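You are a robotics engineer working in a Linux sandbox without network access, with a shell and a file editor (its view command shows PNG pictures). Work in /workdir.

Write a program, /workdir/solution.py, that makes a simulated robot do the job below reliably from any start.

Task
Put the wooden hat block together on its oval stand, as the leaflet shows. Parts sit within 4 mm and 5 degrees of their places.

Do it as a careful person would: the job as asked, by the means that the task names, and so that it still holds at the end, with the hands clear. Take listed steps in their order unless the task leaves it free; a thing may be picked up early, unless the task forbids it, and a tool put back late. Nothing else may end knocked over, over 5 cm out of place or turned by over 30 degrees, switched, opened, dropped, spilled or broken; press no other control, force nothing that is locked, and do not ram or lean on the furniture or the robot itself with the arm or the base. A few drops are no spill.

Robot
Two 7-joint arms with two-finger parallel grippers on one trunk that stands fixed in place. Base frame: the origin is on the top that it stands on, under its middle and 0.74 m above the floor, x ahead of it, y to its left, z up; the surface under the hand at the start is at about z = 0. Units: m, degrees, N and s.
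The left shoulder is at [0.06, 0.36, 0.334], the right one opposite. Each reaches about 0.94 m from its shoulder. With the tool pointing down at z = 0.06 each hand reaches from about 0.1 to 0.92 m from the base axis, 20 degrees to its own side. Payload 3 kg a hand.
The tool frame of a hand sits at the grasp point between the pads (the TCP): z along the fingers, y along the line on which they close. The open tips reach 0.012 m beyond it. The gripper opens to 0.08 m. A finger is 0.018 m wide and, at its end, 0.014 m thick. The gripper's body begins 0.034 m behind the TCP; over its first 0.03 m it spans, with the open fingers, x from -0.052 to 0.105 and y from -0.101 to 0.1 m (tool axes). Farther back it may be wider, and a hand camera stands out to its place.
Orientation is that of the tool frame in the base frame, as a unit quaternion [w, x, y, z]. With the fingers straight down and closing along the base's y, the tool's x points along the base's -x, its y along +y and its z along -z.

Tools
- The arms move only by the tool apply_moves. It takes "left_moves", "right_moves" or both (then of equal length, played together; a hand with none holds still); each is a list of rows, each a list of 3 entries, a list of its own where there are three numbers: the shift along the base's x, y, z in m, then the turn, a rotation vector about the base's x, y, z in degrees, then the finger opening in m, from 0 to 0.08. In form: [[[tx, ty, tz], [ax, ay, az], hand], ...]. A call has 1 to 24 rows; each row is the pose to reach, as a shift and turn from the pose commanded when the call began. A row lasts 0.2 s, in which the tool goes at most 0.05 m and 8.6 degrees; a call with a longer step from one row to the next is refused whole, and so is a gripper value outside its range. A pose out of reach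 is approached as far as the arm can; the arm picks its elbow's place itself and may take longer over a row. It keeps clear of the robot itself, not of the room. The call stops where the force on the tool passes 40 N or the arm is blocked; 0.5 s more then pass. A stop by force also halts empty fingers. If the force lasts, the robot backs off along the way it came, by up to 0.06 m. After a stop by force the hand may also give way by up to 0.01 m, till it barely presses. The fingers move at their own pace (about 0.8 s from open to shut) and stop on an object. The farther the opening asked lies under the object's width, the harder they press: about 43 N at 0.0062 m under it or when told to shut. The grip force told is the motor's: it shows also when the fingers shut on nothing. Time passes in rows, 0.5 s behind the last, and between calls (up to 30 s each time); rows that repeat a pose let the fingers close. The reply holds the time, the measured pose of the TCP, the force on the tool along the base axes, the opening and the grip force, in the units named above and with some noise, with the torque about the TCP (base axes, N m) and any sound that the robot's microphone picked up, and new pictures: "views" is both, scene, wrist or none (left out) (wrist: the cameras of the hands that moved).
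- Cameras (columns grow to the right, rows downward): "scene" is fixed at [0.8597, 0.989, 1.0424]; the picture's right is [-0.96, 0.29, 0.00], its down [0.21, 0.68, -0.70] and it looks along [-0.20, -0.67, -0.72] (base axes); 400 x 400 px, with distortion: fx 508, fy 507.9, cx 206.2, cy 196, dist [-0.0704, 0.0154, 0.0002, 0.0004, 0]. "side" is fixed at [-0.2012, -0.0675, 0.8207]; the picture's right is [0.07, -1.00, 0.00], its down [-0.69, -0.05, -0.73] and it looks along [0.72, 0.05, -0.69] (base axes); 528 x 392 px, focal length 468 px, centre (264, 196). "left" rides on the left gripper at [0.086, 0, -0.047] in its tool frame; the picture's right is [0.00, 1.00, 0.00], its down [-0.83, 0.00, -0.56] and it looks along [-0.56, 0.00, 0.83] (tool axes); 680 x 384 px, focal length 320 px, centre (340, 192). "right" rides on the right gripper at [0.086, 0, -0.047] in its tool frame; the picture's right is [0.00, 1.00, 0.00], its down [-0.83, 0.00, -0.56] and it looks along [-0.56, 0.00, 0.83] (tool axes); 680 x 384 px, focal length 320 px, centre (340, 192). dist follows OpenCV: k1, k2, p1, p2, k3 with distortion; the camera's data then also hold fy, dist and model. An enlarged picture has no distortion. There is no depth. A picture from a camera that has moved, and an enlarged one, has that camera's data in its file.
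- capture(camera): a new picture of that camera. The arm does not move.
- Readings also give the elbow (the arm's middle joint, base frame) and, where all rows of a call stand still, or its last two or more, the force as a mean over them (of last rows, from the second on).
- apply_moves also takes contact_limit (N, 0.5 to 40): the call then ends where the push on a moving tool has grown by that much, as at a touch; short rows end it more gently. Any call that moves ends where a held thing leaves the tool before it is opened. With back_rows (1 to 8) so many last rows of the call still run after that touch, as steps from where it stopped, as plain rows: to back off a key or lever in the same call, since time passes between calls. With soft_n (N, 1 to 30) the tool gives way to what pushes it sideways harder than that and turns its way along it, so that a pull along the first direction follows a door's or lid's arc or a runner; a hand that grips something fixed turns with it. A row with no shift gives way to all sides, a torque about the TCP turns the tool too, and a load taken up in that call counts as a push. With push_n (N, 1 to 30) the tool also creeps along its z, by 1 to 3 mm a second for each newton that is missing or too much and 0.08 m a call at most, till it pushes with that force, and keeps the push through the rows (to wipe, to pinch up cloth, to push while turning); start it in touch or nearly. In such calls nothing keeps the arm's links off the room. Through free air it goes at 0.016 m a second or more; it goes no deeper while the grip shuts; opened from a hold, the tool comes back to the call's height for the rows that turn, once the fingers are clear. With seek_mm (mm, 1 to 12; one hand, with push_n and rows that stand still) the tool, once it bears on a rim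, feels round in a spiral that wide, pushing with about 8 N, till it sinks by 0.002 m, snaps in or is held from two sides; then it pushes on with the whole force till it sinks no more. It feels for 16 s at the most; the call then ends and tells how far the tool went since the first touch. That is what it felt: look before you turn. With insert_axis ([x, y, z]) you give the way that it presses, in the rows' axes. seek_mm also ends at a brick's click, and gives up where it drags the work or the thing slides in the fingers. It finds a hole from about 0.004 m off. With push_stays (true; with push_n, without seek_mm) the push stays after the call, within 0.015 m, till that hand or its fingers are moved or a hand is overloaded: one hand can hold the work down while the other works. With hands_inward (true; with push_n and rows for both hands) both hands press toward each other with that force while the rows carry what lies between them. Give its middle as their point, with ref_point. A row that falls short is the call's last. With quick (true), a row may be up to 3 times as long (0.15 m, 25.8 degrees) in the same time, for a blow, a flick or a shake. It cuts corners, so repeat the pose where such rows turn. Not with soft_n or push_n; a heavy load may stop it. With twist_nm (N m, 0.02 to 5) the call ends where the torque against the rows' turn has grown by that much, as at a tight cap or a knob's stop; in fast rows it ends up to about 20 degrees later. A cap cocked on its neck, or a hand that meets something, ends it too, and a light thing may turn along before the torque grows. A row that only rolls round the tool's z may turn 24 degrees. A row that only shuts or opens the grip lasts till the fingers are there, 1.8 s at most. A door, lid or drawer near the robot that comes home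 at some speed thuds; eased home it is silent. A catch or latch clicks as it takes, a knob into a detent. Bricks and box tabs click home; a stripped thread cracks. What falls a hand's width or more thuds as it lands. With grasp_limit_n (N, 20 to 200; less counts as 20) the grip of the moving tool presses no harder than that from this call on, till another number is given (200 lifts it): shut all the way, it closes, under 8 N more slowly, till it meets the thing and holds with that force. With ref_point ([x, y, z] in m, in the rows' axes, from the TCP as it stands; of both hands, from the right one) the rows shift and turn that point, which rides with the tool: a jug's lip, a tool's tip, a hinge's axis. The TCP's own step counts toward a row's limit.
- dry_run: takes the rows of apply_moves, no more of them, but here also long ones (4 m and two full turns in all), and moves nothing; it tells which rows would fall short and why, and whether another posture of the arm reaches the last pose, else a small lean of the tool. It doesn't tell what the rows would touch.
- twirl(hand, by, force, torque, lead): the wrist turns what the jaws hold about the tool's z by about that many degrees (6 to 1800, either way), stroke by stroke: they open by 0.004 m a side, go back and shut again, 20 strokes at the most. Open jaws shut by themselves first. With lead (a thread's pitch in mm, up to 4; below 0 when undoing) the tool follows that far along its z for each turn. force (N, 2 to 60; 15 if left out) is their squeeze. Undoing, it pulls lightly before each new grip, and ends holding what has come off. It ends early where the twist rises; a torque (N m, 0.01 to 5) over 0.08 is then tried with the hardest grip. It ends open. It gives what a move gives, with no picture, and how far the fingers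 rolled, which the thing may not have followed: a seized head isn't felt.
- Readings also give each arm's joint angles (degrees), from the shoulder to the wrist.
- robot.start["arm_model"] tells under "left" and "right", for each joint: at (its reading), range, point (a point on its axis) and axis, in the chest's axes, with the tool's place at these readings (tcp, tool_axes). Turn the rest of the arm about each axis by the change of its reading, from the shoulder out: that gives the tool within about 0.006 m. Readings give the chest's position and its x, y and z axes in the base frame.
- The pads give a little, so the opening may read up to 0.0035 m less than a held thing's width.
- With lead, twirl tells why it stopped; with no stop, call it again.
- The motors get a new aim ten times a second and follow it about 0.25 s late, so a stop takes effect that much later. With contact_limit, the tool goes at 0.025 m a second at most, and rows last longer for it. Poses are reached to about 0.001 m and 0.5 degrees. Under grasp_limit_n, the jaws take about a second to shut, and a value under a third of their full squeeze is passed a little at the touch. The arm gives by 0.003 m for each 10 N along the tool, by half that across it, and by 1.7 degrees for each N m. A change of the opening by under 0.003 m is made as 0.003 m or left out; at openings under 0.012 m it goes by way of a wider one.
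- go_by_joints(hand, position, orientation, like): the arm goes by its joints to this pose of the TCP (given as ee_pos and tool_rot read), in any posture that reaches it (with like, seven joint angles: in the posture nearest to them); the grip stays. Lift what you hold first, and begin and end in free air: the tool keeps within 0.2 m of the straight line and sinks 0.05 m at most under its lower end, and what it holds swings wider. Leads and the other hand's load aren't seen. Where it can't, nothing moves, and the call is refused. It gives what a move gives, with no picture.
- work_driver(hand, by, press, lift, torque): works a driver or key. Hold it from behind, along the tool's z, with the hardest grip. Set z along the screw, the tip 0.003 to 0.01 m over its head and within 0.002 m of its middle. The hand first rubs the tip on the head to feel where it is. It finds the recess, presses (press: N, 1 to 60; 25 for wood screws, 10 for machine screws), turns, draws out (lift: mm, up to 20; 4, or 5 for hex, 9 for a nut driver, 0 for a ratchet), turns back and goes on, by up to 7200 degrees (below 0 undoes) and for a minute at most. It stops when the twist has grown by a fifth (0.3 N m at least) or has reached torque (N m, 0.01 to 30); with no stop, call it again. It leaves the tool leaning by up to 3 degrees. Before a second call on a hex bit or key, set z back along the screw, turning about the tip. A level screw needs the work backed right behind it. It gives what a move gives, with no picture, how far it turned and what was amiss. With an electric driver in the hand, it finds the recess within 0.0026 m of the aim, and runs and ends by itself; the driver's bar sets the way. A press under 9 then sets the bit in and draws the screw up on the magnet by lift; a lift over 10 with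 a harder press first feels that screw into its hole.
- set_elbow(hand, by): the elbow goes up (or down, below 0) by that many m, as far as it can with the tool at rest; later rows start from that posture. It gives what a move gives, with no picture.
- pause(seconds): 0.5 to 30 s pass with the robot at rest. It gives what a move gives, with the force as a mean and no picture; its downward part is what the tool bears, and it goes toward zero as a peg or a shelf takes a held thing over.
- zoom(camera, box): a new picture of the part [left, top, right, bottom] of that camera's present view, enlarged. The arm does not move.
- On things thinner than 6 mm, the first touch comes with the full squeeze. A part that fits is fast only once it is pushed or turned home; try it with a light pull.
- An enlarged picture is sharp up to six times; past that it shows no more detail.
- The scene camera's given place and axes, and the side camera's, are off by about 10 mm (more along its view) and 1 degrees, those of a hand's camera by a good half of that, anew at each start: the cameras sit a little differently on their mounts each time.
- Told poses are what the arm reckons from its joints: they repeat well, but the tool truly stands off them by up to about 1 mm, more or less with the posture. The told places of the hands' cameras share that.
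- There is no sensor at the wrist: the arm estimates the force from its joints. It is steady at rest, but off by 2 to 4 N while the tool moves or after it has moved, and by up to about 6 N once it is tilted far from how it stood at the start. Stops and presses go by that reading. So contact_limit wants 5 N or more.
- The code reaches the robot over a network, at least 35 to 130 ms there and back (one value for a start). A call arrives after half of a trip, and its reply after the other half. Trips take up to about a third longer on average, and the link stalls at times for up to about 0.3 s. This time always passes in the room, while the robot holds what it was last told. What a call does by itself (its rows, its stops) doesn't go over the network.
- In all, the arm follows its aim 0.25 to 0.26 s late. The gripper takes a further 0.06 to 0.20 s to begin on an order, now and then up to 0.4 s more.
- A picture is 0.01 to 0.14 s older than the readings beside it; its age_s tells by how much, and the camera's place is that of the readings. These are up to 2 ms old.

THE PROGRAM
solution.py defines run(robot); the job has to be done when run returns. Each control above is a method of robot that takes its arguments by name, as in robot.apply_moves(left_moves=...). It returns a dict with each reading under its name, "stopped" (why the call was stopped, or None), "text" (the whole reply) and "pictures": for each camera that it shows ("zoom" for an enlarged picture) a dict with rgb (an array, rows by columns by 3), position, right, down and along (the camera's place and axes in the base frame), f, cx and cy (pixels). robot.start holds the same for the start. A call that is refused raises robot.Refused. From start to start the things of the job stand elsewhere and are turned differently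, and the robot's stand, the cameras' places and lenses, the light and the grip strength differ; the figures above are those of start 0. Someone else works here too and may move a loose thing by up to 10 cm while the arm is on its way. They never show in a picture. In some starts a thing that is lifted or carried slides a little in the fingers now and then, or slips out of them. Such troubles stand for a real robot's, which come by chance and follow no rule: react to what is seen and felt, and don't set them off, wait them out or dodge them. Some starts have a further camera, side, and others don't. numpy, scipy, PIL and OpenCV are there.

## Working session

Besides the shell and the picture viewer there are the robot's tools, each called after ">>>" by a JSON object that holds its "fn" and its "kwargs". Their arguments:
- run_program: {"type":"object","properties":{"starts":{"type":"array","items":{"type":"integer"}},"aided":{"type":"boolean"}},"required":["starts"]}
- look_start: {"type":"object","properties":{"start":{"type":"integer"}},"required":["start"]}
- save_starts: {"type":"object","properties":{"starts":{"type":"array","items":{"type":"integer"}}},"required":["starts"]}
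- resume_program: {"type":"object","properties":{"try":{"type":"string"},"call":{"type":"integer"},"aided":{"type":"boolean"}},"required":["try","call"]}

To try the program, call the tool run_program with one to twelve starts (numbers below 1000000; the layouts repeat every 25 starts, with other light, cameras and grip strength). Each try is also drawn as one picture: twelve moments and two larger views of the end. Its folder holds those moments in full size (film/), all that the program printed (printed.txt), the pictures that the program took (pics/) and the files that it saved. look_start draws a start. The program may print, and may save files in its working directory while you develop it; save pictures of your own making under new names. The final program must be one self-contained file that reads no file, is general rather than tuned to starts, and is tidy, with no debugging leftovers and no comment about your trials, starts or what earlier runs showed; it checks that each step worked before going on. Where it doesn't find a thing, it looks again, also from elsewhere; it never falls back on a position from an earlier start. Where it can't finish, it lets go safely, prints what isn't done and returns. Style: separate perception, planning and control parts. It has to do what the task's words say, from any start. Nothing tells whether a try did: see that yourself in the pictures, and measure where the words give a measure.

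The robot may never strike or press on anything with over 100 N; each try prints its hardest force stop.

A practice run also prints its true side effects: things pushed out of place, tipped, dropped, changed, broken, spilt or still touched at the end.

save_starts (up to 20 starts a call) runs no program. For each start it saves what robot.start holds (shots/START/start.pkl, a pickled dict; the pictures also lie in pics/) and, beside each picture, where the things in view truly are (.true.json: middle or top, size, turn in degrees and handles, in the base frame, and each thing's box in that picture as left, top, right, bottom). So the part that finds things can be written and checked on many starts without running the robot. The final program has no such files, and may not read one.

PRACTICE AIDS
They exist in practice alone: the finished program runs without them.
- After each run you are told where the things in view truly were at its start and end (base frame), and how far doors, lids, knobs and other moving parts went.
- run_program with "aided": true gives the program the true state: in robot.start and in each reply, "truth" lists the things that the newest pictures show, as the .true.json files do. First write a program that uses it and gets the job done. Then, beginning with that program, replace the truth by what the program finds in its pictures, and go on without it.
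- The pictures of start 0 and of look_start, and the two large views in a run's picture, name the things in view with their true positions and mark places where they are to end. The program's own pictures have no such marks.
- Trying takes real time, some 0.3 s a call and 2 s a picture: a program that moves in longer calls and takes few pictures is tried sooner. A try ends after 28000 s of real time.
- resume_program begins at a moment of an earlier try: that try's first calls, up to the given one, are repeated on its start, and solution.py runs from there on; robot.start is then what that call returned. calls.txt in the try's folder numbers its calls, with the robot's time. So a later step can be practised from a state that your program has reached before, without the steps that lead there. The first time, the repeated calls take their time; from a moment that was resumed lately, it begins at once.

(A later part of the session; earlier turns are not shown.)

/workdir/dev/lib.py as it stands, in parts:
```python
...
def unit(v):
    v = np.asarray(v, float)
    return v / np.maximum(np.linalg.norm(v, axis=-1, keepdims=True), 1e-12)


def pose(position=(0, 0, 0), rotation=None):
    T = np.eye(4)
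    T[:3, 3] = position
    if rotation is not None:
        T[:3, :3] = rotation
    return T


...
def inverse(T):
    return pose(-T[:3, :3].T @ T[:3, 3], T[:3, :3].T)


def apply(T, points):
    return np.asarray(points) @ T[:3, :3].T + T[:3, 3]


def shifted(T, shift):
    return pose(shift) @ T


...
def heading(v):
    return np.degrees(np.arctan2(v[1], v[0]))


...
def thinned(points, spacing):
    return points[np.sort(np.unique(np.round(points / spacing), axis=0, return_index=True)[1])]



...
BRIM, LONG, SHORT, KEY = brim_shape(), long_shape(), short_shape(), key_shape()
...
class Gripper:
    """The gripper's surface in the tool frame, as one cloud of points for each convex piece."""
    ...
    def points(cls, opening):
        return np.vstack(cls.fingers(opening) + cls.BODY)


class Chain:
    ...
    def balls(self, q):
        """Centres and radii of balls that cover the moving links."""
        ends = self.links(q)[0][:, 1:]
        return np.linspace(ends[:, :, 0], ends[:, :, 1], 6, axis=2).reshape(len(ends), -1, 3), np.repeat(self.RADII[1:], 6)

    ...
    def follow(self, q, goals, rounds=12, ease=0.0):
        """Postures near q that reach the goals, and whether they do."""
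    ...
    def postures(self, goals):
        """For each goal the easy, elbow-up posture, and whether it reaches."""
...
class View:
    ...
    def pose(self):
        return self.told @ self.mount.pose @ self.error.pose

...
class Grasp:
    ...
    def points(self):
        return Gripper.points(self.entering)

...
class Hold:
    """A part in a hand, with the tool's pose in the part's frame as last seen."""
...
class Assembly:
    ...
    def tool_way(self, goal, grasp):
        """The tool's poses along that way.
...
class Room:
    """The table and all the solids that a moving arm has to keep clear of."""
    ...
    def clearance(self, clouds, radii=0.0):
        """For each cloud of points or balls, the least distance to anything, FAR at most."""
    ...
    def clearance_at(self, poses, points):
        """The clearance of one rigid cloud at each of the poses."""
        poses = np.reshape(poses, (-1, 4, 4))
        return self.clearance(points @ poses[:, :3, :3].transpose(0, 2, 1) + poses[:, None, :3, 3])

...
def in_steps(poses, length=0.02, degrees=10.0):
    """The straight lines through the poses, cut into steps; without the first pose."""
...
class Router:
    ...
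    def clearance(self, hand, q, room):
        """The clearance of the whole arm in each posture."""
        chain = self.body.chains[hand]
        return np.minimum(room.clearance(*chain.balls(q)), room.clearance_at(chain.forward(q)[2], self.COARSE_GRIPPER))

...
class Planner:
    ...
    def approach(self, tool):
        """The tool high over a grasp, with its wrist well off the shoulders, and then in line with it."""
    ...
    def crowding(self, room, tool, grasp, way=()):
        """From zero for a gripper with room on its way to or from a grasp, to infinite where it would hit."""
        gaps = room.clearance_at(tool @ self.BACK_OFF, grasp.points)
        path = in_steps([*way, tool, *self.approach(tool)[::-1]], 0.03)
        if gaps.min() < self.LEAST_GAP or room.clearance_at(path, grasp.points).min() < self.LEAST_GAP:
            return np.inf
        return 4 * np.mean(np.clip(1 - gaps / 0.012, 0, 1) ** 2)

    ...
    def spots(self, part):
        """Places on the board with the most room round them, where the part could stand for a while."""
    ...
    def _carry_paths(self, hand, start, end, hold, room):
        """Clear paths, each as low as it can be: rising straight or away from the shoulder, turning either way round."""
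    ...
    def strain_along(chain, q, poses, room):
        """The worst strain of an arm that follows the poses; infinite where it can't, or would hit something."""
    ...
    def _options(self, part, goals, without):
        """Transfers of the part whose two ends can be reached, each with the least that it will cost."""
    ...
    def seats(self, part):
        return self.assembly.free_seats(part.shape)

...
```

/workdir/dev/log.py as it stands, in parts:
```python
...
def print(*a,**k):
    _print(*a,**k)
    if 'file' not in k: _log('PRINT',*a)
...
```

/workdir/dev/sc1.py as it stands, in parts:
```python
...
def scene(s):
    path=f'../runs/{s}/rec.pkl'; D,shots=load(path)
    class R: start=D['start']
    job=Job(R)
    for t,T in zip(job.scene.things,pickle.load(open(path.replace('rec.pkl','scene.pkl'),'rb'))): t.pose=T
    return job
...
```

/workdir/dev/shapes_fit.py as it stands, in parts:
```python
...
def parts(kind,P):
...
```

```bash
cd /workdir/dev && export OMP_NUM_THREADS=1 OPENBLAS_NUM_THREADS=1 && cat > tmp_a.py <<'E'
from sc1 import *
job=scene('011_start1'); A=job.assembly; pl=job.planner; sc=job.scene
part=[p for p in job.scene.parts if p.shape is LONG and p.pose[2,2]<.5][0]
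for p,seat in zip(job.scene.parts[:2],A.seats[BRIM]): p.pose=job.scene.stand.pose@seat.pose
[p for p in job.scene.parts if p.shape is LONG and p is not part][0].pose=job.scene.stand.pose@A.seats[LONG][0].pose
opts=sorted(pl._options(part,pl.spots(part),()),key=lambda o:o[0]); print(len(opts),len(pl.spots(part)))
room=job.router.room('left',(part,),True)
for c,t in opts[:40]:
    hand,grasp=t.hand,t.grasp
    way,entry=A.tool_way(t.goal,grasp.pose),grasp.entry(part.pose)
    cr=pl.crowding(room,way[-1],grasp,way[:-1]); ch=pl.chains[hand]; hv,rd=pl.approach(entry[0]); q=ch.postures(hv)[0][0]
    s=pl.strain_along(ch,q,[hv,rd,*entry],room)
    q2=ch.follow(q,entry[-1])[0][0]; hold=Hold(hand,part,grasp.pose,grasp)
    paths=list(pl._carry_paths(hand,entry[-1],way[0],hold,room))
    print(hand,round(c,2),t.goal.pose[:3,3],round(heading(t.goal.pose[:3,0])),'cr',round(cr,2),'st',round(s,2),[(round(c,2),round(pl.strain_along(ch,q2,[entry[-1]]+p+list(way),room),2)) for c,p in paths])
E
python tmp_a.py
```

```text
28 62
left 1.65 [0.467 0.225 0.011] 60 cr inf st 0.85 [(np.float64(0.12), inf)]
left 1.65 [0.467 0.225 0.011] 120 cr 0.0 st 0.85 [(np.float64(0.12), inf), (np.float64(0.42), inf)]
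left 1.66 [0.466 0.299 0.011] 90 cr inf st 0.85 [(np.float64(0.12), inf), (np.float64(0.42), inf)]
left 1.67 [0.467 0.225 0.011] 30 cr inf st 0.85 [(np.float64(0.12), inf)]
left 1.67 [0.466 0.299 0.011] 120 cr 0.0 st 0.85 [(np.float64(0.12), inf), (np.float64(0.42), inf)]
left 1.69 [0.466 0.299 0.011] 0 cr inf st 0.85 [(np.float64(0.12), inf), (np.float64(0.51), inf)]
left 1.72 [0.466 0.299 0.011] -30 cr inf st 0.85 [(np.float64(0.12), inf), (np.float64(0.48), inf)]
left 1.73 [0.467 0.225 0.011] -30 cr inf st 0.85 [(np.float64(0.12), inf), (np.float64(0.48), inf)]
left 1.74 [0.466 0.299 0.011] -60 cr inf st 0.85 [(np.float64(0.12), inf), (np.float64(0.45), inf)]
left 1.77 [0.466 0.299 0.011] -90 cr 0.0 st 0.85 [(np.float64(0.12), inf), (np.float64(0.42), inf)]
left 1.79 [0.466 0.299 0.011] -120 cr 0.0 st 0.85 [(np.float64(0.12), inf), (np.float64(0.45), inf)]
left 1.8 [0.467 0.225 0.011] -90 cr 0.95 st 0.85 [(np.float64(0.12), inf), (np.float64(0.45), inf)]
left 1.83 [0.467 0.225 0.011] -120 cr 0.0 st 0.85 [(np.float64(0.12), inf), (np.float64(0.45), inf)]
left 1.86 [0.467 0.225 0.011] -150 cr inf st 0.85 [(np.float64(0.12), inf), (np.float64(0.42), inf)]
left 1.97 [ 0.472 -0.254  0.011] 60 cr inf st 0.85 [(np.float64(0.12), inf)]
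left 1.97 [ 0.472 -0.254  0.011] 90 cr inf st 0.85 [(np.float64(0.12), inf), (np.float64(0.51), inf)]
left 2.02 [ 0.589 -0.253  0.01 ] 90 cr inf st 0.85 [(np.float64(0.41), inf), (np.float64(0.71), inf)]
left 2.04 [ 0.473 -0.328  0.011] 60 cr 0.26 st 0.85 [(np.float64(0.12), inf)]
left 2.04 [ 0.473 -0.328  0.011] 90 cr 0.0 st 0.85 [(np.float64(0.12), inf), (np.float64(0.48), inf)]
left 2.08 [ 0.59  -0.327  0.01 ] 90 cr 0.32 st 0.85 [(np.float64(0.21), inf), (np.float64(0.71), inf)]
left 2.12 [0.466 0.299 0.011] 150 cr 0.0 st 0.85 [(np.float64(0.12), inf), (np.float64(0.42), inf)]
left 2.15 [ 0.472 -0.254  0.011] 180 cr 0.0 st 0.85 [(np.float64(0.15), inf), (np.float64(0.7), inf)]
left 2.18 [ 0.589 -0.253  0.01 ] 180 cr 0.0 st 0.85 [(np.float64(0.21), inf), (np.float64(0.71), inf)]
left 2.22 [ 0.473 -0.328  0.011] 180 cr 0.0 st 0.85 [(np.float64(0.15), inf), (np.float64(0.45), inf)]
left 2.24 [ 0.472 -0.254  0.011] -150 cr 0.0 st 0.85 [(np.float64(0.15), inf), (np.float64(0.48), inf)]
left 2.25 [ 0.59  -0.327  0.01 ] 180 cr 0.0 st 0.85 [(np.float64(0.21), inf), (np.float64(0.71), inf)]
left 2.27 [ 0.589 -0.253  0.01 ] -150 cr 0.0 st 0.85 [(np.float64(0.18), inf), (np.float64(0.71), inf)]
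left 2.8 [ 0.472 -0.254  0.011] 150 cr 0.0 st 0.85 [(np.float64(0.15), inf), (np.float64(0.7), inf)]
```

```bash
cd /workdir/dev && export OMP_NUM_THREADS=1 OPENBLAS_NUM_THREADS=1 && cat >> tmp_a.py <<'E'
print()
for k in (1,4,10,19,22):
    c,t=opts[k]; grasp=t.grasp
    way,entry=A.tool_way(t.goal,grasp.pose),grasp.entry(part.pose)
    for c,p in list(pl._carry_paths(hand,entry[-1],way[0],hold,room))[:1]:
        q=q2; print('---',k,[x[:3,3] for x in p])
        for T in in_steps([entry[-1]]+p+list(way),.06,20):
            (q,),(ok,)=ch.follow(q,T,rounds=4); print(T[:3,3],T[:3,2].round(1),ok,q.round(),room.clearance(*ch.balls(q[None])).round(3))
E
python tmp_a.py | sed -n '31,200p'
```

```text
--- 1 [array([0.311, 0.249, 0.179]), array([0.358, 0.252, 0.186]), array([0.406, 0.254, 0.193]), array([0.453, 0.257, 0.201])]
[0.311 0.249 0.125] [ 0.  -0.7 -0.7] False [  3. -14.   2. 172.  76.  47. -62.] [0.017]
[0.311 0.249 0.179] [ 0.  -0.7 -0.7] False [  1. -31.   2. 172.  64.  53. -46.] [0.017]
[0.334 0.25  0.182] [-0.  -0.8 -0.6] True [ -1. -22.  -0. 172.  66.  57. -36.] [0.017]
[0.358 0.252 0.186] [ 0.  -0.8 -0.6] True [ -2. -16.  -2. 167.  69.  62. -25.] [0.017]
[0.382 0.253 0.19 ] [ 0.1 -0.9 -0.5] True [ -3. -11.  -4. 164.  73.  65. -13.] [0.017]
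[0.406 0.254 0.193] [ 0.1 -0.9 -0.4] True [ -4.  -8.  -5. 161.  78.  67.   0.] [0.017]
[0.429 0.255 0.197] [ 0.2 -0.9 -0.4] True [ -4.  -5.  -5. 159.  84.  68.  13.] [0.017]
[0.453 0.257 0.201] [ 0.3 -0.9 -0.3] True [ -3.  -4.  -5. 158.  91.  67.  28.] [0.017]
[0.453 0.257 0.165] [ 0.3 -0.9 -0.3] True [ -3.   3.  -5. 156.  93.  68.  21.] [0.017]
[0.453 0.257 0.129] [ 0.3 -0.9 -0.3] True [ -3.  11.  -5. 154.  96.  69.  16.] [0.017]
[0.453 0.257 0.114] [ 0.3 -0.9 -0.3] True [ -3.  14.  -5. 153.  97.  69.  14.] [0.017]
[0.444 0.283 0.069] [ 0.3 -0.9 -0.3] True [ -6.  23.  -7. 150.  95.  72.   8.] [0.017]
--- 4 [array([0.311, 0.249, 0.179]), array([0.358, 0.276, 0.186]), array([0.405, 0.303, 0.193]), array([0.452, 0.33 , 0.201])]
[0.311 0.249 0.125] [ 0.  -0.7 -0.7] False [  3. -14.   2. 172.  76.  47. -62.] [0.017]
[0.311 0.249 0.179] [ 0.  -0.7 -0.7] False [  1. -31.   2. 172.  64.  53. -46.] [0.017]
[0.334 0.263 0.182] [-0.  -0.8 -0.6] True [ -3. -22.  -2. 172.  63.  58. -37.] [0.017]
[0.358 0.276 0.186] [ 0.  -0.8 -0.6] True [ -6. -16.  -5. 167.  64.  64. -26.] [0.017]
[0.381 0.29  0.19 ] [ 0.1 -0.9 -0.5] True [ -8. -10.  -7. 163.  66.  68. -13.] [0.017]
[0.405 0.303 0.193] [ 0.1 -0.9 -0.4] True [ -9.  -6.  -9. 159.  70.  71.  -1.] [0.017]
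[0.429 0.317 0.197] [ 0.2 -0.9 -0.4] True [-10.  -3. -10. 157.  74.  73.  13.] [0.017]
[0.452 0.33  0.201] [ 0.3 -0.9 -0.3] True [-11.  -1. -11. 155.  79.  73.  28.] [0.017]
[0.452 0.33  0.165] [ 0.3 -0.9 -0.3] True [-10.   6. -10. 153.  82.  73.  22.] [0.017]
[0.452 0.33  0.129] [ 0.3 -0.9 -0.3] True [-10.  13. -10. 151.  84.  73.  17.] [0.017]
[0.452 0.33  0.114] [ 0.3 -0.9 -0.3] True [-11.  16. -10. 150.  85.  73.  15.] [0.017]
[0.443 0.357 0.069] [ 0.3 -0.9 -0.3] True [-13.  25. -12. 146.  83.  76.   9.] [0.017]
--- 10 [array([0.311, 0.249, 0.179]), array([0.356, 0.257, 0.186]), array([0.401, 0.264, 0.193]), array([0.446, 0.271, 0.201])]
[0.311 0.249 0.125] [ 0.  -0.7 -0.7] False [  3. -14.   2. 172.  76.  47. -62.] [0.017]
[0.311 0.249 0.179] [ 0.  -0.7 -0.7] False [  1. -31.   2. 172.  64.  53. -46.] [0.017]
[0.326 0.252 0.181] [-0.1 -0.5 -0.8] True [  0. -26.   8. 171.  49.  52. -44.] [0.017]
[0.341 0.254 0.184] [-0.2 -0.3 -0.9] True [ -1. -23.  14. 166.  33.  52. -41.] [0.017]
[0.356 0.257 0.186] [-0.3 -0.1 -1. ] True [ -2. -20.  20. 161.  17.  53. -38.] [0.017]
[0.371 0.259 0.188] [-0.2  0.2 -1. ] True [ -4. -17.  26. 157.   1.  54. -35.] [0.017]
[0.386 0.262 0.191] [-0.1  0.4 -0.9] True [ -6. -14.  32. 154. -15.  56. -33.] [0.017]
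[0.401 0.264 0.193] [ 0.   0.6 -0.8] True [ -7. -11.  37. 153. -32.  58. -31.] [0.017]
[0.416 0.266 0.196] [ 0.2  0.7 -0.7] True [ -8.  -9.  41. 153. -48.  61. -29.] [0.017]
[0.431 0.269 0.198] [ 0.4  0.8 -0.5] True [ -8.  -6.  45. 154. -65.  65. -28.] [0.017]
[0.446 0.271 0.201] [ 0.6  0.7 -0.3] True [ -9.  -4.  46. 157. -82.  68. -28.] [0.017]
[0.446 0.271 0.165] [ 0.6  0.7 -0.3] True [-10.   6.  47. 155. -88.  74. -22.] [0.017]
[0.446 0.271 0.129] [ 0.6  0.7 -0.3] True [ -9.  17.  45. 153. -93.  81. -16.] [0.017]
[0.446 0.271 0.114] [ 0.6  0.7 -0.3] True [ -8.  20.  44. 152. -95.  83. -15.] [0.017]
[0.427 0.25  0.069] [ 0.6  0.7 -0.3] True [ -2.  32.  42. 148. -96.  90.  -9.] [0.017]
--- 19 [array([0.311, 0.249, 0.223]), array([0.405, 0.069, 0.231]), array([ 0.499, -0.112,  0.238]), array([ 0.594, -0.293,  0.245])]
[0.311 0.249 0.123] [ 0.  -0.7 -0.7] False [  3. -13.   2. 172.  77.  47. -63.] [0.017]
[0.311 0.249 0.173] [ 0.  -0.7 -0.7] False [  1. -29.   2. 172.  65.  52. -48.] [0.017]
[0.311 0.249 0.223] [ 0.  -0.7 -0.7] False [ -2. -42.   2. 172.  56.  61. -36.] [0.017]
[0.334 0.204 0.225] [-0.  -0.7 -0.7] True [  3. -32.   8. 171.  65.  57. -30.] [0.017]
[0.358 0.159 0.227] [-0.1 -0.7 -0.7] True [  7. -24.  11. 165.  71.  55. -23.] [0.017]
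[0.381 0.114 0.229] [-0.1 -0.8 -0.7] True [  9. -16.  14. 158.  75.  53. -15.] [0.017]
[0.405 0.069 0.231] [-0.1 -0.8 -0.6] True [ 10.  -8.  17. 150.  77.  52.  -7.] [0.017]
[0.429 0.023 0.232] [-0.2 -0.8 -0.6] True [ 12.  -1.  19. 142.  78.  51.   1.] [0.017]
[ 0.452 -0.022  0.234] [-0.2 -0.8 -0.6] True [ 13.   6.  20. 134.  79.  50.   9.] [0.017]
[ 0.476 -0.067  0.236] [-0.2 -0.8 -0.5] True [ 15.  13.  21. 126.  79.  48.  18.] [0.017]
[ 0.499 -0.112  0.238] [-0.2 -0.8 -0.5] True [ 17.  21.  22. 117.  79.  47.  27.] [0.017]
[ 0.523 -0.157  0.24 ] [-0.2 -0.9 -0.5] True [ 20.  28.  22. 107.  78.  46.  36.] [0.017]
[ 0.547 -0.202  0.242] [-0.2 -0.9 -0.4] True [23. 35. 22. 97. 77. 45. 46.] [-0.003]
[ 0.57  -0.248  0.243] [-0.2 -0.9 -0.4] True [26. 43. 22. 85. 75. 44. 56.] [-0.008]
[ 0.594 -0.293  0.245] [-0.2 -0.9 -0.3] True [31. 52. 21. 70. 72. 44. 68.] [-0.015]
[ 0.594 -0.293  0.187] [-0.2 -0.9 -0.3] True [31. 58. 21. 68. 73. 44. 64.] [-0.016]
[ 0.594 -0.293  0.128] [-0.2 -0.9 -0.3] True [31. 65. 21. 64. 74. 43. 60.] [-0.019]
[ 0.594 -0.293  0.113] [-0.2 -0.9 -0.3] True [31. 67. 21. 63. 74. 43. 59.] [-0.019]
[ 0.599 -0.265  0.068] [-0.2 -0.9 -0.3] True [29. 70. 21. 64. 75. 45. 54.] [-0.028]
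--- 22 [array([0.311, 0.249, 0.223]), array([0.392, 0.083, 0.231]), array([ 0.474, -0.083,  0.238]), array([ 0.555, -0.249,  0.245])]
[0.311 0.249 0.123] [ 0.  -0.7 -0.7] False [  3. -13.   2. 172.  77.  47. -63.] [0.017]
[0.311 0.249 0.173] [ 0.  -0.7 -0.7] False [  1. -29.   2. 172.  65.  52. -48.] [0.017]
[0.311 0.249 0.223] [ 0.  -0.7 -0.7] False [ -2. -42.   2. 172.  56.  61. -36.] [0.017]
[0.331 0.208 0.225] [ 0.1 -0.8 -0.6] False [  4. -36.   5. 172.  73.  55. -33.] [0.017]
[0.351 0.166 0.227] [ 0.2 -0.8 -0.5] False [ 10. -29.   9. 172.  92.  51. -31.] [0.017]
[0.372 0.125 0.229] [ 0.2 -0.8 -0.5] True [ 14. -23.  12. 168. 110.  48. -31.] [0.017]
[0.392 0.083 0.231] [ 0.4 -0.8 -0.4] True [ 17. -16.  15. 163. 128.  45. -32.] [0.017]
[0.413 0.041 0.232] [ 0.5 -0.8 -0.3] True [ 19. -10.  19. 157. 145.  43. -33.] [0.017]
[ 0.433 -0.     0.234] [ 0.6 -0.8 -0.3] True [ 20.  -3.  21. 150. 162.  41. -36.] [0.017]
[ 0.453 -0.042  0.236] [ 0.7 -0.7 -0.3] False [ 22.   3.  23. 143. 162.  41. -40.] [0.017]
[ 0.474 -0.083  0.238] [ 0.7 -0.6 -0.2] False [ 25.  10.  23. 136. 162.  42. -43.] [0.017]
[ 0.494 -0.125  0.24 ] [ 0.8 -0.5 -0.2] False [ 27.  16.  24. 130. 162.  45. -46.] [0.017]
[ 0.514 -0.166  0.242] [ 0.9 -0.4 -0.3] False [ 28.  22.  26. 125. 162.  49. -48.] [0.017]
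[ 0.535 -0.208  0.243] [ 0.9 -0.3 -0.3] False [ 26.  28.  32. 119. 162.  55. -50.] [0.017]
[ 0.555 -0.249  0.245] [ 0.9 -0.2 -0.3] False [ 19.  39.  44. 114. 162.  64. -54.] [-0.002]
[ 0.555 -0.249  0.187] [ 0.9 -0.2 -0.3] False [  4.  68.  66. 112. 162.  79. -67.] [0.006]
[ 0.555 -0.249  0.128] [ 0.9 -0.2 -0.3] False [  1.  97.  87.  99. 162.  89. -91.] [0.007]
[ 0.555 -0.249  0.113] [ 0.9 -0.2 -0.3] False [  2.  97.  87. 100. 162.  91. -90.] [0.006]
[ 0.527 -0.244  0.068] [ 0.9 -0.2 -0.3] False [  2.  97.  81. 101. 162.  93. -85.] [0.006]
```

```bash
cd /workdir/dev && export OMP_NUM_THREADS=1 OPENBLAS_NUM_THREADS=1 && sed -i '/^print()/,$d' tmp_a.py && sed -i 's/opts\[:40\]/opts[:1]/' tmp_a.py && cat >> tmp_a.py <<'E'
start=entry[-1]; shape=LONG; to_part=inverse(hold.grasp)
L=apply(to_part,shape.skin); G=thinned(Gripper.points(hold.planned.width), 0.015)
low=apply(start@to_part,shape.corners)[:,2].min(); print('low',low)
lifted=shifted(start,np.clip(.035-low,0,.02)*Z); away=unit((start[:3,3]-ch.shoulder)*[1,1,0]); print(away)
up=shifted(start,.1*Z+.06*away)
P=[start,lifted]+in_steps([lifted,up])
for nm,pts in (('part',L),('grip',G)):
    print(nm,room.clearance_at(P,pts))
    for t in sc.things: 
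        c=Room([t]).clearance_at(P,pts)
        if t is not part and c.min()<.02: print('  ',t.shape.name,c)
E
python tmp_a.py
```

```text
28 62
left 1.65 [0.467 0.225 0.011] 60 cr inf st 0.85 [(np.float64(0.12), inf)]
low -0.008561113996734607
[ 0.915 -0.405 -0.   ]
part [-0.009  0.002  0.017  0.032  0.04   0.04   0.04 ]
   board [-0.009  0.002  0.017  0.032  0.04   0.04   0.04 ]
   leaflet [-0.009  0.01   0.027  0.04   0.04   0.04   0.04 ]
   stand [-0.009  0.011  0.027  0.04   0.04   0.04   0.04 ]
   brim half [-0.009  0.011  0.027  0.04   0.04   0.04   0.04 ]
   brim half [-0.009  0.011  0.027  0.04   0.04   0.04   0.04 ]
   long crown piece [-0.009  0.011  0.027  0.04   0.04   0.04   0.04 ]
   short crown piece [-0.009  0.011  0.027  0.04   0.04   0.04   0.04 ]
   short crown piece [-0.009  0.011  0.027  0.04   0.04   0.04   0.04 ]
   key piece [-0.009  0.011  0.027  0.04   0.04   0.04   0.04 ]
grip [-0.015 -0.011  0.002  0.013  0.03   0.04   0.04 ]
   leaflet [-0.015 -0.011  0.002  0.013  0.03   0.04   0.04 ]
```

>>> {"fn": "run_program", "kwargs": {"starts": [8,9,10,11,12,13,14,15]}}

```text
start 8: the program ran to its end; ended at 290 s after 155 calls; force stops 0; side effects: none; picture: runs/019_start8/film.png
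truly, at the start (base frame, m): oval block stand middle [0.512, 0.073, 0.03], turned 89.0 degrees; brim half middle [0.507, -0.135, 0.026], turned -91.0 degrees; brim half middle [0.502, -0.33, 0.026], turned 64.0 degrees; long crown piece middle [0.277, 0.379, 0.025], turned 84.0 degrees; long crown piece middle [0.465, 0.392, 0.063], turned 69.0 degrees; short crown piece middle [0.602, 0.261, 0.063], turned 93.0 degrees; short crown piece middle [0.634, 0.349, 0.063], turned 62.0 degrees; key piece middle [0.591, 0.46, 0.073], turned -103.0 degrees; hat board middle [0.512, 0.073, 0.006], turned 89.0 degrees
truly, at the end (base frame, m): oval block stand middle [0.512, 0.073, 0.03], turned 88.0 degrees; brim half middle [0.511, 0.006, 0.042], turned -92.0 degrees; brim half middle [0.515, 0.14, 0.042], turned 88.0 degrees; long crown piece middle [0.338, 0.343, 0.029], turned 132.0 degrees; long crown piece middle [0.463, 0.074, 0.079], turned 88.0 degrees; short crown piece middle [0.602, 0.261, 0.063], turned 93.0 degrees; short crown piece middle [0.634, 0.349, 0.063], turned 62.0 degrees; key piece middle [0.591, 0.46, 0.073], turned -103.0 degrees; yellow scrap tray middle [0.48, -0.655, 0.013], turned 90.0 degrees
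Setback: the long crown piece slipped out of the fingers
Setback: the long crown piece slipped out of the fingers
Not done: there is no way to take hold of the long crown piece. Not in place: long crown piece, short crown piece, short crown piece, key piece

start 9: the program ran to its end; ended at 532 s after 309 calls; force stops 0; side effects: none; picture: runs/019_start9/film.png
truly, at the start (base frame, m): oval block stand middle [0.515, 0.08, 0.03], turned 87.0 degrees; brim half middle [0.506, -0.128, 0.026], turned -93.0 degrees; brim half middle [0.454, -0.339, 0.025], turned 134.0 degrees; long crown piece middle [0.401, 0.352, 0.063], turned -123.0 degrees; long crown piece middle [0.512, 0.355, 0.063], turned 85.0 degrees; short crown piece middle [0.662, 0.273, 0.063], turned 66.0 degrees; short crown piece middle [0.617, 0.351, 0.063], turned 84.0 degrees; key piece middle [0.574, 0.573, 0.025], turned 166.0 degrees; hat board middle [0.515, 0.08, 0.006], turned 87.0 degrees; leaflet middle [0.183, 0.045, 0.133], turned 83.0 degrees
truly, at the end (base frame, m): oval block stand middle [0.515, 0.08, 0.03], turned 87.0 degrees; brim half middle [0.513, 0.013, 0.042], turned -93.0 degrees; brim half middle [0.519, 0.147, 0.042], turned 88.0 degrees; long crown piece middle [0.567, 0.077, 0.079], turned -93.0 degrees; long crown piece middle [0.465, 0.081, 0.079], turned 87.0 degrees; short crown piece middle [0.519, 0.144, 0.079], turned 87.0 degrees; short crown piece middle [0.513, 0.016, 0.079], turned -93.0 degrees; key piece middle [0.516, 0.079, 0.089], turned 87.0 degrees; yellow scrap tray middle [0.48, -0.655, 0.013], turned 90.0 degrees
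Setback: the brim half is no longer where it was
Setback: the brim half is no longer where it was
Setback: the brim half is no longer where it was
The hat block is put together.

start 10: the program ran to its end; ended at 606 s after 337 calls; force stops 0; side effects: none; picture: runs/019_start10/film.png
truly, at the start (base frame, m): oval block stand middle [0.513, -0.028, 0.03], turned 86.0 degrees; brim half middle [0.5, -0.236, 0.026], turned -94.0 degrees; brim half middle [0.414, -0.419, 0.026], turned 98.0 degrees; long crown piece middle [0.433, 0.29, 0.063], turned -85.0 degrees; long crown piece middle [0.516, 0.247, 0.063], turned 84.0 degrees; short crown piece middle [0.61, 0.156, 0.063], turned 90.0 degrees; short crown piece middle [0.621, 0.24, 0.063], turned 83.0 degrees; key piece middle [0.603, 0.357, 0.073], turned -76.0 degrees; hat board middle [0.513, -0.028, 0.006], turned 86.0 degrees
truly, at the end (base frame, m): oval block stand middle [0.513, -0.028, 0.03], turned 86.0 degrees; brim half middle [0.509, -0.095, 0.042], turned -94.0 degrees; brim half middle [0.518, 0.038, 0.042], turned 87.0 degrees; long crown piece middle [0.564, -0.031, 0.079], turned -94.0 degrees; long crown piece middle [0.463, -0.026, 0.079], turned 86.0 degrees; short crown piece middle [0.509, -0.093, 0.079], turned -94.0 degrees; short crown piece middle [0.517, 0.035, 0.079], turned 86.0 degrees; key piece middle [0.514, -0.029, 0.089], turned 86.0 degrees
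Setback: the brim half slipped out of the fingers
Setback: the short crown piece slipped out of the fingers
Setback: the key piece slipped out of the fingers
The hat block is put together.

start 11: the program ran to its end; ended at 332 s after 200 calls; force stops 0; side effects: none; picture: runs/019_start11/film.png
truly, at the start (base frame, m): oval block stand middle [0.522, 0.014, 0.03], turned 89.0 degrees; brim half middle [0.518, -0.195, 0.026], turned -91.0 degrees; brim half middle [0.511, -0.363, 0.026], turned 78.0 degrees; long crown piece middle [0.359, 0.285, 0.062], turned -50.0 degrees; long crown piece middle [0.513, 0.289, 0.063], turned 87.0 degrees; short crown piece middle [0.597, 0.231, 0.063], turned 79.0 degrees; short crown piece middle [0.679, 0.281, 0.063], turned -145.0 degrees; key piece middle [0.644, 0.416, 0.073], turned -156.0 degrees; hat board middle [0.522, 0.014, 0.006], turned 89.0 degrees; leaflet middle [0.23, -0.026, 0.133], turned 91.0 degrees
truly, at the end (base frame, m): oval block stand middle [0.522, 0.013, 0.03], turned 89.0 degrees; brim half middle [0.521, -0.053, 0.042], turned -91.0 degrees; brim half middle [0.524, 0.081, 0.042], turned 89.0 degrees; long crown piece middle [0.573, 0.013, 0.079], turned -91.0 degrees; long crown piece middle [0.472, 0.014, 0.079], turned 88.0 degrees; short crown piece middle [0.524, 0.078, 0.079], turned 89.0 degrees; short crown piece middle [0.521, -0.051, 0.079], turned -91.0 degrees; key piece middle [0.523, 0.013, 0.089], turned -92.0 degrees
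The hat block is put together.

start 12: the program ran to its end; ended at 220 s after 124 calls; force stops 0; side effects: none; picture: runs/019_start12/film.png
truly, at the start (base frame, m): oval block stand middle [0.524, 0.081, 0.03], turned 89.0 degrees; brim half middle [0.521, -0.128, 0.026], turned -91.0 degrees; brim half middle [0.564, -0.331, 0.026], turned -78.0 degrees; long crown piece middle [0.357, 0.396, 0.061], turned -133.0 degrees; long crown piece middle [0.485, 0.392, 0.063], turned -90.0 degrees; short crown piece middle [0.65, 0.281, 0.063], turned 168.0 degrees; short crown piece middle [0.618, 0.355, 0.063], turned 86.0 degrees; key piece middle [0.649, 0.484, 0.073], turned 140.0 degrees; hat board middle [0.524, 0.081, 0.006], turned 89.0 degrees
truly, at the end (base frame, m): oval block stand middle [0.524, 0.081, 0.03], turned 89.0 degrees; brim half middle [0.524, 0.014, 0.042], turned -91.0 degrees; brim half middle [0.526, 0.148, 0.042], turned 89.0 degrees; long crown piece middle [0.297, 0.459, 0.03], turned -135.0 degrees; long crown piece middle [0.575, 0.079, 0.079], turned -91.0 degrees; short crown piece middle [0.65, 0.281, 0.063], turned 168.0 degrees; short crown piece middle [0.618, 0.355, 0.063], turned 86.0 degrees; key piece middle [0.649, 0.484, 0.073], turned 140.0 degrees; yellow scrap tray middle [0.48, -0.655, 0.013], turned 90.0 degrees
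Setback: the long crown piece slipped out of the fingers
Not done: there is no way to take hold of the long crown piece. Not in place: long crown piece, short crown piece, short crown piece, key piece

start 13: the program ran to its end; ended at 410 s after 230 calls; force stops 0; side effects: none; picture: runs/019_start13/film.png
truly, at the start (base frame, m): oval block stand middle [0.522, -0.115, 0.03], turned 91.0 degrees; brim half middle [0.525, -0.323, 0.026], turned -89.0 degrees; brim half middle [0.518, -0.537, 0.025], turned 36.0 degrees; long crown piece middle [0.377, 0.196, 0.063], turned 117.0 degrees; long crown piece middle [0.503, 0.16, 0.063], turned 89.0 degrees; short crown piece middle [0.659, 0.076, 0.063], turned -81.0 degrees; short crown piece middle [0.608, 0.161, 0.063], turned 88.0 degrees; key piece middle [0.662, 0.252, 0.073], turned 88.0 degrees; hat board middle [0.522, -0.115, 0.006], turned 91.0 degrees
truly, at the end (base frame, m): oval block stand middle [0.522, -0.115, 0.03], turned 91.0 degrees; brim half middle [0.523, -0.182, 0.042], turned -89.0 degrees; brim half middle [0.521, -0.048, 0.042], turned 91.0 degrees; long crown piece middle [0.471, -0.116, 0.079], turned 91.0 degrees; long crown piece middle [0.573, -0.113, 0.079], turned -88.0 degrees; short crown piece middle [0.524, -0.178, 0.079], turned -89.0 degrees; short crown piece middle [0.52, -0.051, 0.079], turned 91.0 degrees; key piece middle [0.522, -0.115, 0.089], turned 91.0 degrees
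Setback: the brim half slipped out of the fingers
The hat block is put together.

start 14: the program ran to its end; ended at 337 s after 200 calls; force stops 0; side effects: none; picture: runs/019_start14/film.png
truly, at the start (base frame, m): oval block stand middle [0.523, 0.074, 0.03], turned 91.0 degrees; brim half middle [0.525, -0.135, 0.026], turned -89.0 degrees; brim half middle [0.524, -0.332, 0.026], turned -73.0 degrees; long crown piece middle [0.375, 0.351, 0.063], turned -9.0 degrees; long crown piece middle [0.506, 0.348, 0.063], turned 89.0 degrees; short crown piece middle [0.607, 0.264, 0.063], turned 95.0 degrees; short crown piece middle [0.657, 0.37, 0.063], turned 2.0 degrees; key piece middle [0.61, 0.464, 0.073], turned -107.0 degrees; hat board middle [0.523, 0.074, 0.006], turned 91.0 degrees; leaflet middle [0.209, -0.039, 0.133], turned 98.0 degrees
truly, at the end (base frame, m): oval block stand middle [0.523, 0.074, 0.03], turned 91.0 degrees; brim half middle [0.524, 0.006, 0.042], turned -89.0 degrees; brim half middle [0.523, 0.141, 0.042], turned 91.0 degrees; long crown piece middle [0.574, 0.074, 0.079], turned -90.0 degrees; long crown piece middle [0.473, 0.073, 0.079], turned 90.0 degrees; short crown piece middle [0.523, 0.138, 0.079], turned 90.0 degrees; short crown piece middle [0.524, 0.009, 0.079], turned -90.0 degrees; key piece middle [0.524, 0.074, 0.089], turned -90.0 degrees; yellow scrap tray middle [0.48, -0.655, 0.013], turned 90.0 degrees
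The hat block is put together.

start 15: the program ran to its end; ended at 521 s after 285 calls; force stops 0; side effects: none; picture: runs/019_start15/film.png
truly, at the start (base frame, m): oval block stand middle [0.439, -0.007, 0.03], turned 133.0 degrees; brim half middle [0.581, -0.159, 0.026], turned -47.0 degrees; brim half middle [0.757, -0.267, 0.026], turned 114.0 degrees; long crown piece middle [0.164, 0.086, 0.063], turned -24.0 degrees; long crown piece middle [0.24, 0.184, 0.063], turned 131.0 degrees; short crown piece middle [0.412, 0.245, 0.063], turned -53.0 degrees; short crown piece middle [0.346, 0.292, 0.063], turned -98.0 degrees; key piece middle [0.267, 0.376, 0.073], turned -25.0 degrees; hat board middle [0.439, -0.007, 0.006], turned 133.0 degrees; yellow scrap tray middle [0.944, -0.548, 0.013], turned 135.0 degrees; black heel tip middle [1.025, -0.409, 0.005], turned 129.0 degrees
truly, at the end (base frame, m): oval block stand middle [0.439, -0.007, 0.03], turned 133.0 degrees; brim half middle [0.485, -0.055, 0.042], turned -47.0 degrees; brim half middle [0.393, 0.043, 0.042], turned 133.0 degrees; long crown piece middle [0.476, 0.029, 0.079], turned -46.0 degrees; long crown piece middle [0.402, -0.041, 0.079], turned 134.0 degrees; short crown piece middle [0.394, 0.04, 0.079], turned 133.0 degrees; short crown piece middle [0.483, -0.053, 0.079], turned -46.0 degrees; key piece middle [0.439, -0.006, 0.089], turned -46.0 degrees; leaflet middle [0.254, -0.298, 0.133], turned 137.0 degrees
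Setback: the fingers didn't close well on the key piece
Setback: the fingers didn't close well on the key piece
Setback: the fingers didn't close well on the key piece
The hat block is put together.
```

```bash
cd /workdir && cat dev/lc.sh && tail -n 60 runs/019_start8/log.txt | cut -c1-230
```

```text
#!/bin/bash
# lc.sh RUN FROM TO [width]
sed -n "$2,$3p" /workdir/runs/$1/log.txt | grep -v swing | sed 's/ -> /→/; s/, /,/g; s/clNone//; s/bo [0-9]* [0-9]*% [0-9.]* [0-9.]*|//; s/le [0-9]* [0-9]*% [0-9.]* [0-9.]*|//; s/ a\[[^]]*\]//; s/STOP.*changed by as.*/STOP/; s/ t[0-9]* / /; s/ [0-9.]*s / /' | cut -c1-${4:-130}
  track 2v 0.5s bo 1027 98% 0.7 0.1|le 237 75% 0.1 0.4|st 190 86% 0.0 0.1|br 430 86% 0.3 0.1|br 375 80% 0.2 0.1|lo 51 77% 0.5 0.2|lo 275 84% 0.5 0.4|sh 28 63% 0.8 0.0|sh 124 73% 0.3 0.0|
SEATED br 0.2 0.3 -0.2|br 0.5 -0.3 -0.1|lo 0.1 0.0 -0.6|
PLAN 7.1s left lo at [0.326, 0.373, 0.024] grasp [0.062, -0.009, 0.058] lean 90 seat False [0.461, 0.35, 0.01] q [-43.0, -21.0, -2.0, 162.0, 27.0, 78.0, -65.0]
#95 swing r [0.4, -0.52, 0.42]
#96 swing l [0.28, 0.46, 0.21]
  track 1v 0.2s bo 138 100% 0.4 0.1|st 78 74% 0.3 0.0|br 39 60% 0.1 0.0|br 120 80% 0.3 0.1|lo 175 88% 1.2 1.2|lo 35 95% 0.1 0.1|sh 25 91% 0.4 0.1|sh 71 96% 0.4 0.2|
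#98 t182 l 4r d[1.8, -1.1, -116.0] a[-0.0, 0.1, -1.3] o80 cl12.0 -> [277.9, 456.3, 93.2] F[-0.2, 0.1, 0.7] w79.9  
  track 1v 0.2s bo 105 100% 0.2 0.1|st 85 71% 0.3 0.0|br 32 52% 0.2 0.0|br 97 86% 0.2 0.0|lo 243 82% 0.8 0.5|lo 25 90% 0.2 0.0|sh 23 89% 0.2 0.0|
#100 t186 l 3r d[-3.9, -42.7, -42.2] a[0.1, 0.0, 0.5] o80 cl12.0 -> [273.5, 413.9, 51.8] F[-0.3, 2.3, 1.9] w79.9  
#101 t187 l 4r d[-1.9, -21.4, 20.4] a[0.1, 0.0, -0.1] o80 clNone -> [272.3, 392.2, 71.5] F[-0.7, 3.5, -0.9] w79.9  
#102 t189 l 3r d[0.0, 0.0, 0.0] a[0, 0, 0] o0 clNone -> [272.2, 392.6, 71.5] F[-0.4, 3.5, -0.3] w36.5  
#103 t190 l 2r d[0.0, 0.0, 12.0] a[0.0, 0.0, 0.0] o0 clNone -> [272.3, 392.2, 83.2] F[-1.0, 0.6, -4.0] w35.4  
  track 1v 0.2s bo 135 100% 0.1 0.0|st 58 75% 0.3 0.0|br 34 58% 0.2 0.1|br 69 81% 0.2 0.0|*lo 106 99% 0.8 0.4|lo 42 94% 0.2 0.1|
#105 t191 l 20r d[174.6, -11.2, 56.6] a[-29.5, 76.2, 70.1] o0 clNone -> [281.5, 390.8, 119.8] F[-1.5, 0.2, -1.5] w0.0 STOP stopped in row 4 (left hand): the held thing left the tool; the comman 
PRINT Setback: the long crown piece slipped out of the fingers
#106 t193 l 5r d[5.0, 43.6, 90.2] a[0.0, 0.0, 0.0] o0 clNone -> [285.9, 434.8, 210.0] F[-0.2, -0.2, -2.0] w0.0  
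WITHDRAWN
#107 swing l [0.4, 0.52, 0.42]
#108 swing l [0.49, 0.45, 0.47]
#110 swing l [0.45, 0.15, 0.47]
#112 swing l [0.54, 0.15, 0.49]
#114 swing l [0.54, 0.54, 0.46]
#116 swing l [0.4, 0.52, 0.42]
#117 swing r [0.49, -0.45, 0.47]
#119 swing r [0.45, -0.15, 0.47]
#121 swing r [0.54, -0.15, 0.49]
#123 swing r [0.54, -0.54, 0.46]
#125 swing r [0.4, -0.52, 0.42]
  track 8v 0.6s bo 1173 98% 0.3 0.0|le 250 89% 0.2 0.2|st 616 82% 0.6 0.1|br 954 77% 0.3 0.2|br 813 74% 0.8 0.0|lo 366 87% 0.5 0.1|sh 165 92% 0.2 0.2|sh 245 95% 0.6 0.0|ke 213 92% 0.1 0.2|
search 8v 5s missing []
PLAN 8.4s left lo at [0.289, 0.326, 0.025] grasp [0.062, -0.009, 0.058] lean 90 seat False [0.461, 0.35, 0.01] q [-33.0, -20.0, -1.0, 160.0, 20.0, 81.0, -72.0]
#126 swing l [0.27, 0.43, 0.21]
  track 1v 0.2s bo 127 100% 0.2 0.1|le 65 68% 0.2 0.2|st 50 76% 0.1 0.0|br 36 68% 0.1 0.0|br 49 80% 0.1 0.0|lo 174 84% 1.2 1.2|lo 17 97% 0.1 0.0|
#128 t247 l 4r d[0.5, 1.3, -116.2] a[0.1, 0.2, -0.4] o80 cl12.0 -> [275.4, 426.5, 93.5] F[-0.2, -0.4, 1.2] w79.9  
  track 1v 0.1s bo 119 99% 0.1 0.0|st 64 73% 0.2 0.0|br 61 87% 0.1 0.0|lo 245 76% 0.6 0.5|
#130 t251 l 3r d[-19.1, -38.0, -42.5] a[-0.1, -0.2, -0.1] o80 cl12.0 -> [255.4, 388.8, 51.8] F[0.3, 2.0, 0.7] w79.9  
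#131 t252 l 4r d[-9.0, -19.1, 20.4] a[-0.1, -0.2, -0.1] o80 clNone -> [247.1, 370.4, 71.6] F[-0.1, 1.3, -2.1] w79.9  
#132 t254 l 3r d[0.0, 0.0, 0.0] a[0, 0, 0] o0 clNone -> [247.2, 370.6, 71.4] F[-0.3, 0.6, 0.0] w36.5  
#133 t255 l 2r d[0.0, 0.0, 12.0] a[0.0, 0.0, 0.0] o0 clNone -> [247.2, 369.7, 83.3] F[-1.9, 0.4, -5.4] w35.4  
  track 1v 0.1s bo 113 99% 0.2 0.0|*lo 107 99% 1.0 0.6|
#135 t259 l 20r d[171.5, 10.1, 51.8] a[-13.2, 72.6, 74.4] o0 clNone -> [354.5, 376.6, 128.4] F[-1.4, 0.5, -1.1] w0.0 STOP stopped in row 14 (left hand): the held thing left the tool; the comma 
PRINT Setback: the long crown piece slipped out of the fingers
#136 t260 l 4r d[6.4, 54.9, 81.6] a[0.0, 0.0, 0.0] o0 clNone -> [360.1, 431.1, 210.4] F[-1.2, 0.5, -1.6] w0.0  
WITHDRAWN
#137 swing l [0.4, 0.52, 0.42]
#138 swing l [0.49, 0.45, 0.47]
#140 swing l [0.45, 0.15, 0.47]
#142 swing l [0.54, 0.15, 0.49]
#144 swing l [0.54, 0.54, 0.46]
#146 swing l [0.4, 0.52, 0.42]
#147 swing r [0.49, -0.45, 0.47]
#149 swing r [0.45, -0.15, 0.47]
#151 swing r [0.54, -0.15, 0.49]
#153 swing r [0.54, -0.54, 0.46]
#155 swing r [0.4, -0.52, 0.42]
  track 8v 0.9s bo 1175 92% 0.2 0.0|le 249 88% 0.1 0.1|st 614 81% 0.3 0.0|br 954 76% 0.1 0.0|br 821 76% 0.2 0.0|lo 370 88% 0.1 0.0|sh 165 91% 0.1 0.0|sh 244 95% 0.0 0.0|ke 213 91% 0.1 0.0|
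search 8v 2s missing []
PLAN 0.2s None
PRINT Not done: there is no way to take hold of the long crown piece. Not in place: long crown piece, short crown piece, short crown piece, key piece
wall 394s calls 155
```

```bash
cd /workdir && tail -n 45 runs/019_start12/log.txt | cut -c1-230
```

```text
#78 t147 l 2r d[0.0, 0.0, 12.0] a[0.0, 0.0, 0.0] o0 clNone -> [483.8, 390.8, 99.1] F[-1.0, -0.5, -2.2] w49.4  
  track 1v 0.1s lo 38 83% 0.1 0.1|*lo 149 99% 1.4 0.7|sh 126 94% 0.2 0.1|
#80 t151 l 18r d[81.0, -311.9, 55.8] a[0.5, -0.1, -0.7] o0 clNone -> [565.2, 78.9, 155.2] F[-1.1, 0.0, -2.8] w49.4  
#81 swing r [0.27, 0.01, 0.34]
  track 2v 0.2s bo 90 99% 0.2 0.1|st 210 89% 0.8 0.2|br 429 80% 0.8 0.2|br 294 78% 0.5 0.0|*lo 259 91% 0.8 0.2|sh 87 75% 0.1 0.1|sh 95 87% 0.6 0.0|ke 43 74% 1.0 0.2|
#84 t157 l 2r d[-0.7, 0.5, -12.9] a[0.2, -0.0, 0.2] o0 cl12.0 -> [564.4, 79.7, 142.4] F[-0.4, 0.4, -2.4] w49.4  
  track 2v 0.2s bo 92 99% 0.0 0.0|st 208 90% 0.1 0.0|br 455 78% 0.1 0.0|br 292 80% 0.1 0.0|*lo 254 91% 0.5 0.1|sh 87 76% 0.1 0.1|sh 95 88% 0.1 0.1|ke 43 77% 0.2 0.0|
#87 t158 l 1r d[-0.3, -0.4, -0.4] a[-0.2, 0.2, 0.1] o0 cl12.0 -> [564.1, 79.8, 141.8] F[-1.0, 0.6, -2.2] w49.4  
#88 t160 l 2r d[0.1, -0.5, -37.3] a[0.2, -0.2, 0.1] o0 cl9.0 -> [563.9, 78.9, 104.4] F[-0.2, -0.7, -2.8] w49.4  
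#89 t161 l 1r d[10.3, 0.2, -0.4] a[-0.2, 0.1, -0.4] o0 cl9.0 -> [574.4, 79.3, 103.7] F[-1.4, -0.5, -3.0] w49.4  
#90 t162 l 1r d[-0.2, -0.2, -4.7] a[0.2, -0.0, 0.2] o0 cl9.0 -> [574.5, 78.8, 103.4] F[-1.6, 0.3, -2.7] w49.4 STOP stopped in row 1 (left hand): the force on the tool changed by as much 
#91 t164 l 3r d[0.0, 0.0, 0.0] a[0, 0, 0] o59 clNone -> [574.5, 78.9, 103.4] F[-1.5, 0.4, -0.2] w59.4  
#92 t166 l 8r d[-0.3, -0.8, 106.6] a[0.0, 0.0, 0.0] o59 clNone -> [574.2, 78.1, 209.8] F[-1.0, -0.4, 0.0] w59.4  
  track 2v 0.4s bo 794 99% 1.4 0.1|le 30 71% 0.8 0.2|st 208 87% 0.1 0.0|br 364 83% 0.6 0.1|br 389 78% 0.0 0.0|lo 258 84% 0.6 0.2|sh 87 74% 0.2 0.1|sh 95 81% 0.3 0.1|ke 42 74% 0.3 0.1|
SEATED br 0.3 -0.5 -0.3|br 0.4 0.5 -0.0|lo 0.9 1.2 0.2|
PLAN 0.6s left lo at [0.363, 0.395, 0.01] grasp [0.0, 0.0, 0.082] lean 18 seat True [0.473, 0.081, 0.027] q [-13.0, -29.0, -2.0, 166.0, 14.0, 51.0, 23.0]
#95 swing r [0.4, -0.52, 0.42]
#96 swing l [0.36, 0.41, 0.21]
  track 1v 0.2s bo 121 97% 0.7 0.0|st 80 84% 0.5 0.0|br 77 86% 0.3 0.0|lo 128 97% 1.1 0.2|sh 53 84% 0.4 0.1|sh 118 81% 1.0 0.2|
#98 t177 l 3r d[-0.3, -1.2, -60.1] a[-0.3, -0.1, -0.1] o64 cl12.0 -> [355.8, 408.4, 150.2] F[-0.6, -0.9, 1.1] w64.4  
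  track 1v 0.1s bo 132 98% 0.2 0.0|st 50 91% 0.3 0.1|lo 175 97% 0.4 0.3|sh 30 91% 0.4 0.0|sh 35 92% 0.4 0.0|
#100 t180 l 3r d[-4.4, -14.1, -58.4] a[0.8, -0.0, 0.1] o64 cl12.0 -> [352.2, 393.7, 92.2] F[0.7, 0.8, 0.8] w64.4  
#101 t182 l 3r d[0.0, 0.0, 0.0] a[0, 0, 0] o0 clNone -> [351.2, 393.8, 91.7] F[-0.2, 1.0, 0.9] w49.1  
#102 t183 l 2r d[0.0, 0.0, 12.0] a[0.0, 0.0, 0.0] o0 clNone -> [351.5, 393.7, 104.1] F[0.1, -0.4, -2.6] w49.1  
  track 1v 0.1s bo 221 100% 0.4 0.0|*lo 123 98% 0.6 0.4|sh 29 98% 0.4 0.1|
#104 t185 l 20r d[92.4, -221.7, 59.5] a[6.8, 3.1, -97.9] o0 clNone -> [362.2, 369.1, 170.1] F[-0.8, 0.2, -0.4] w0.0 STOP stopped in row 5 (left hand): the held thing left the tool; the comman 
PRINT Setback: the long crown piece slipped out of the fingers
#105 t186 l 3r d[7.2, 11.1, 78.5] a[0.0, 0.0, 0.0] o0 clNone -> [368.9, 380.8, 248.3] F[-0.8, -0.5, -0.1] w0.0  
WITHDRAWN
#106 swing l [0.4, 0.52, 0.42]
#107 swing l [0.49, 0.45, 0.47]
#109 swing l [0.45, 0.15, 0.47]
#111 swing l [0.54, 0.15, 0.49]
#113 swing l [0.54, 0.54, 0.46]
#115 swing l [0.4, 0.52, 0.42]
#116 swing r [0.49, -0.45, 0.47]
#118 swing r [0.45, -0.15, 0.47]
#120 swing r [0.54, -0.15, 0.49]
#122 swing r [0.54, -0.54, 0.46]
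#124 swing r [0.4, -0.52, 0.42]
  track 8v 1.7s bo 1155 95% 1.2 0.1|le 303 88% 0.6 0.2|st 611 75% 0.6 0.0|br 761 69% 0.6 0.2|br 894 60% 0.2 0.3|lo 412 84% 0.5 0.1|sh 182 84% 1.0 0.3|sh 182 84% 1.1 0.0|ke 210 87% 1.2 0.4|
search 8v 2s missing []
PLAN 0.2s None
PRINT Not done: there is no way to take hold of the long crown piece. Not in place: long crown piece, short crown piece, short crown piece, key piece
wall 311s calls 124
```

```bash
cd /workdir && ls runs/019_start8/film | head -20; cat dev/pics.py; cd dev && python pics.py 019_start8 97 140 260
```

```text
00_0s.png
01_21s.png
02_54s.png
03_72s.png
04_90s.png
05_106s.png
06_128s.png
07_148s.png
08_186s.png
09_220s.png
10_255s.png
11_290s.png
from tools import *
import sys
D,shots=load(f'../runs/{sys.argv[1]}/rec.pkl'); a,b=int(sys.argv[2]),int(sys.argv[3]); H=int(sys.argv[4]) if len(sys.argv)>4 else 300
ims=[cv2.resize(i:=x['pic']['rgb'],None,fx=H/i.shape[0],fy=H/i.shape[0]) for x in shots if a<=x['call']<=b]
rows=[[]]
for i in ims:
    if sum(j.shape[1] for j in rows[-1])+i.shape[1]>1300: rows.append([])
    rows[-1].append(i)
from PIL import Image
Image.fromarray(np.vstack([np.pad(np.hstack(r),((0,0),(0,1300-sum(j.shape[1] for j in r)),(0,0))) for r in rows])).save('../v/m.png')
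```

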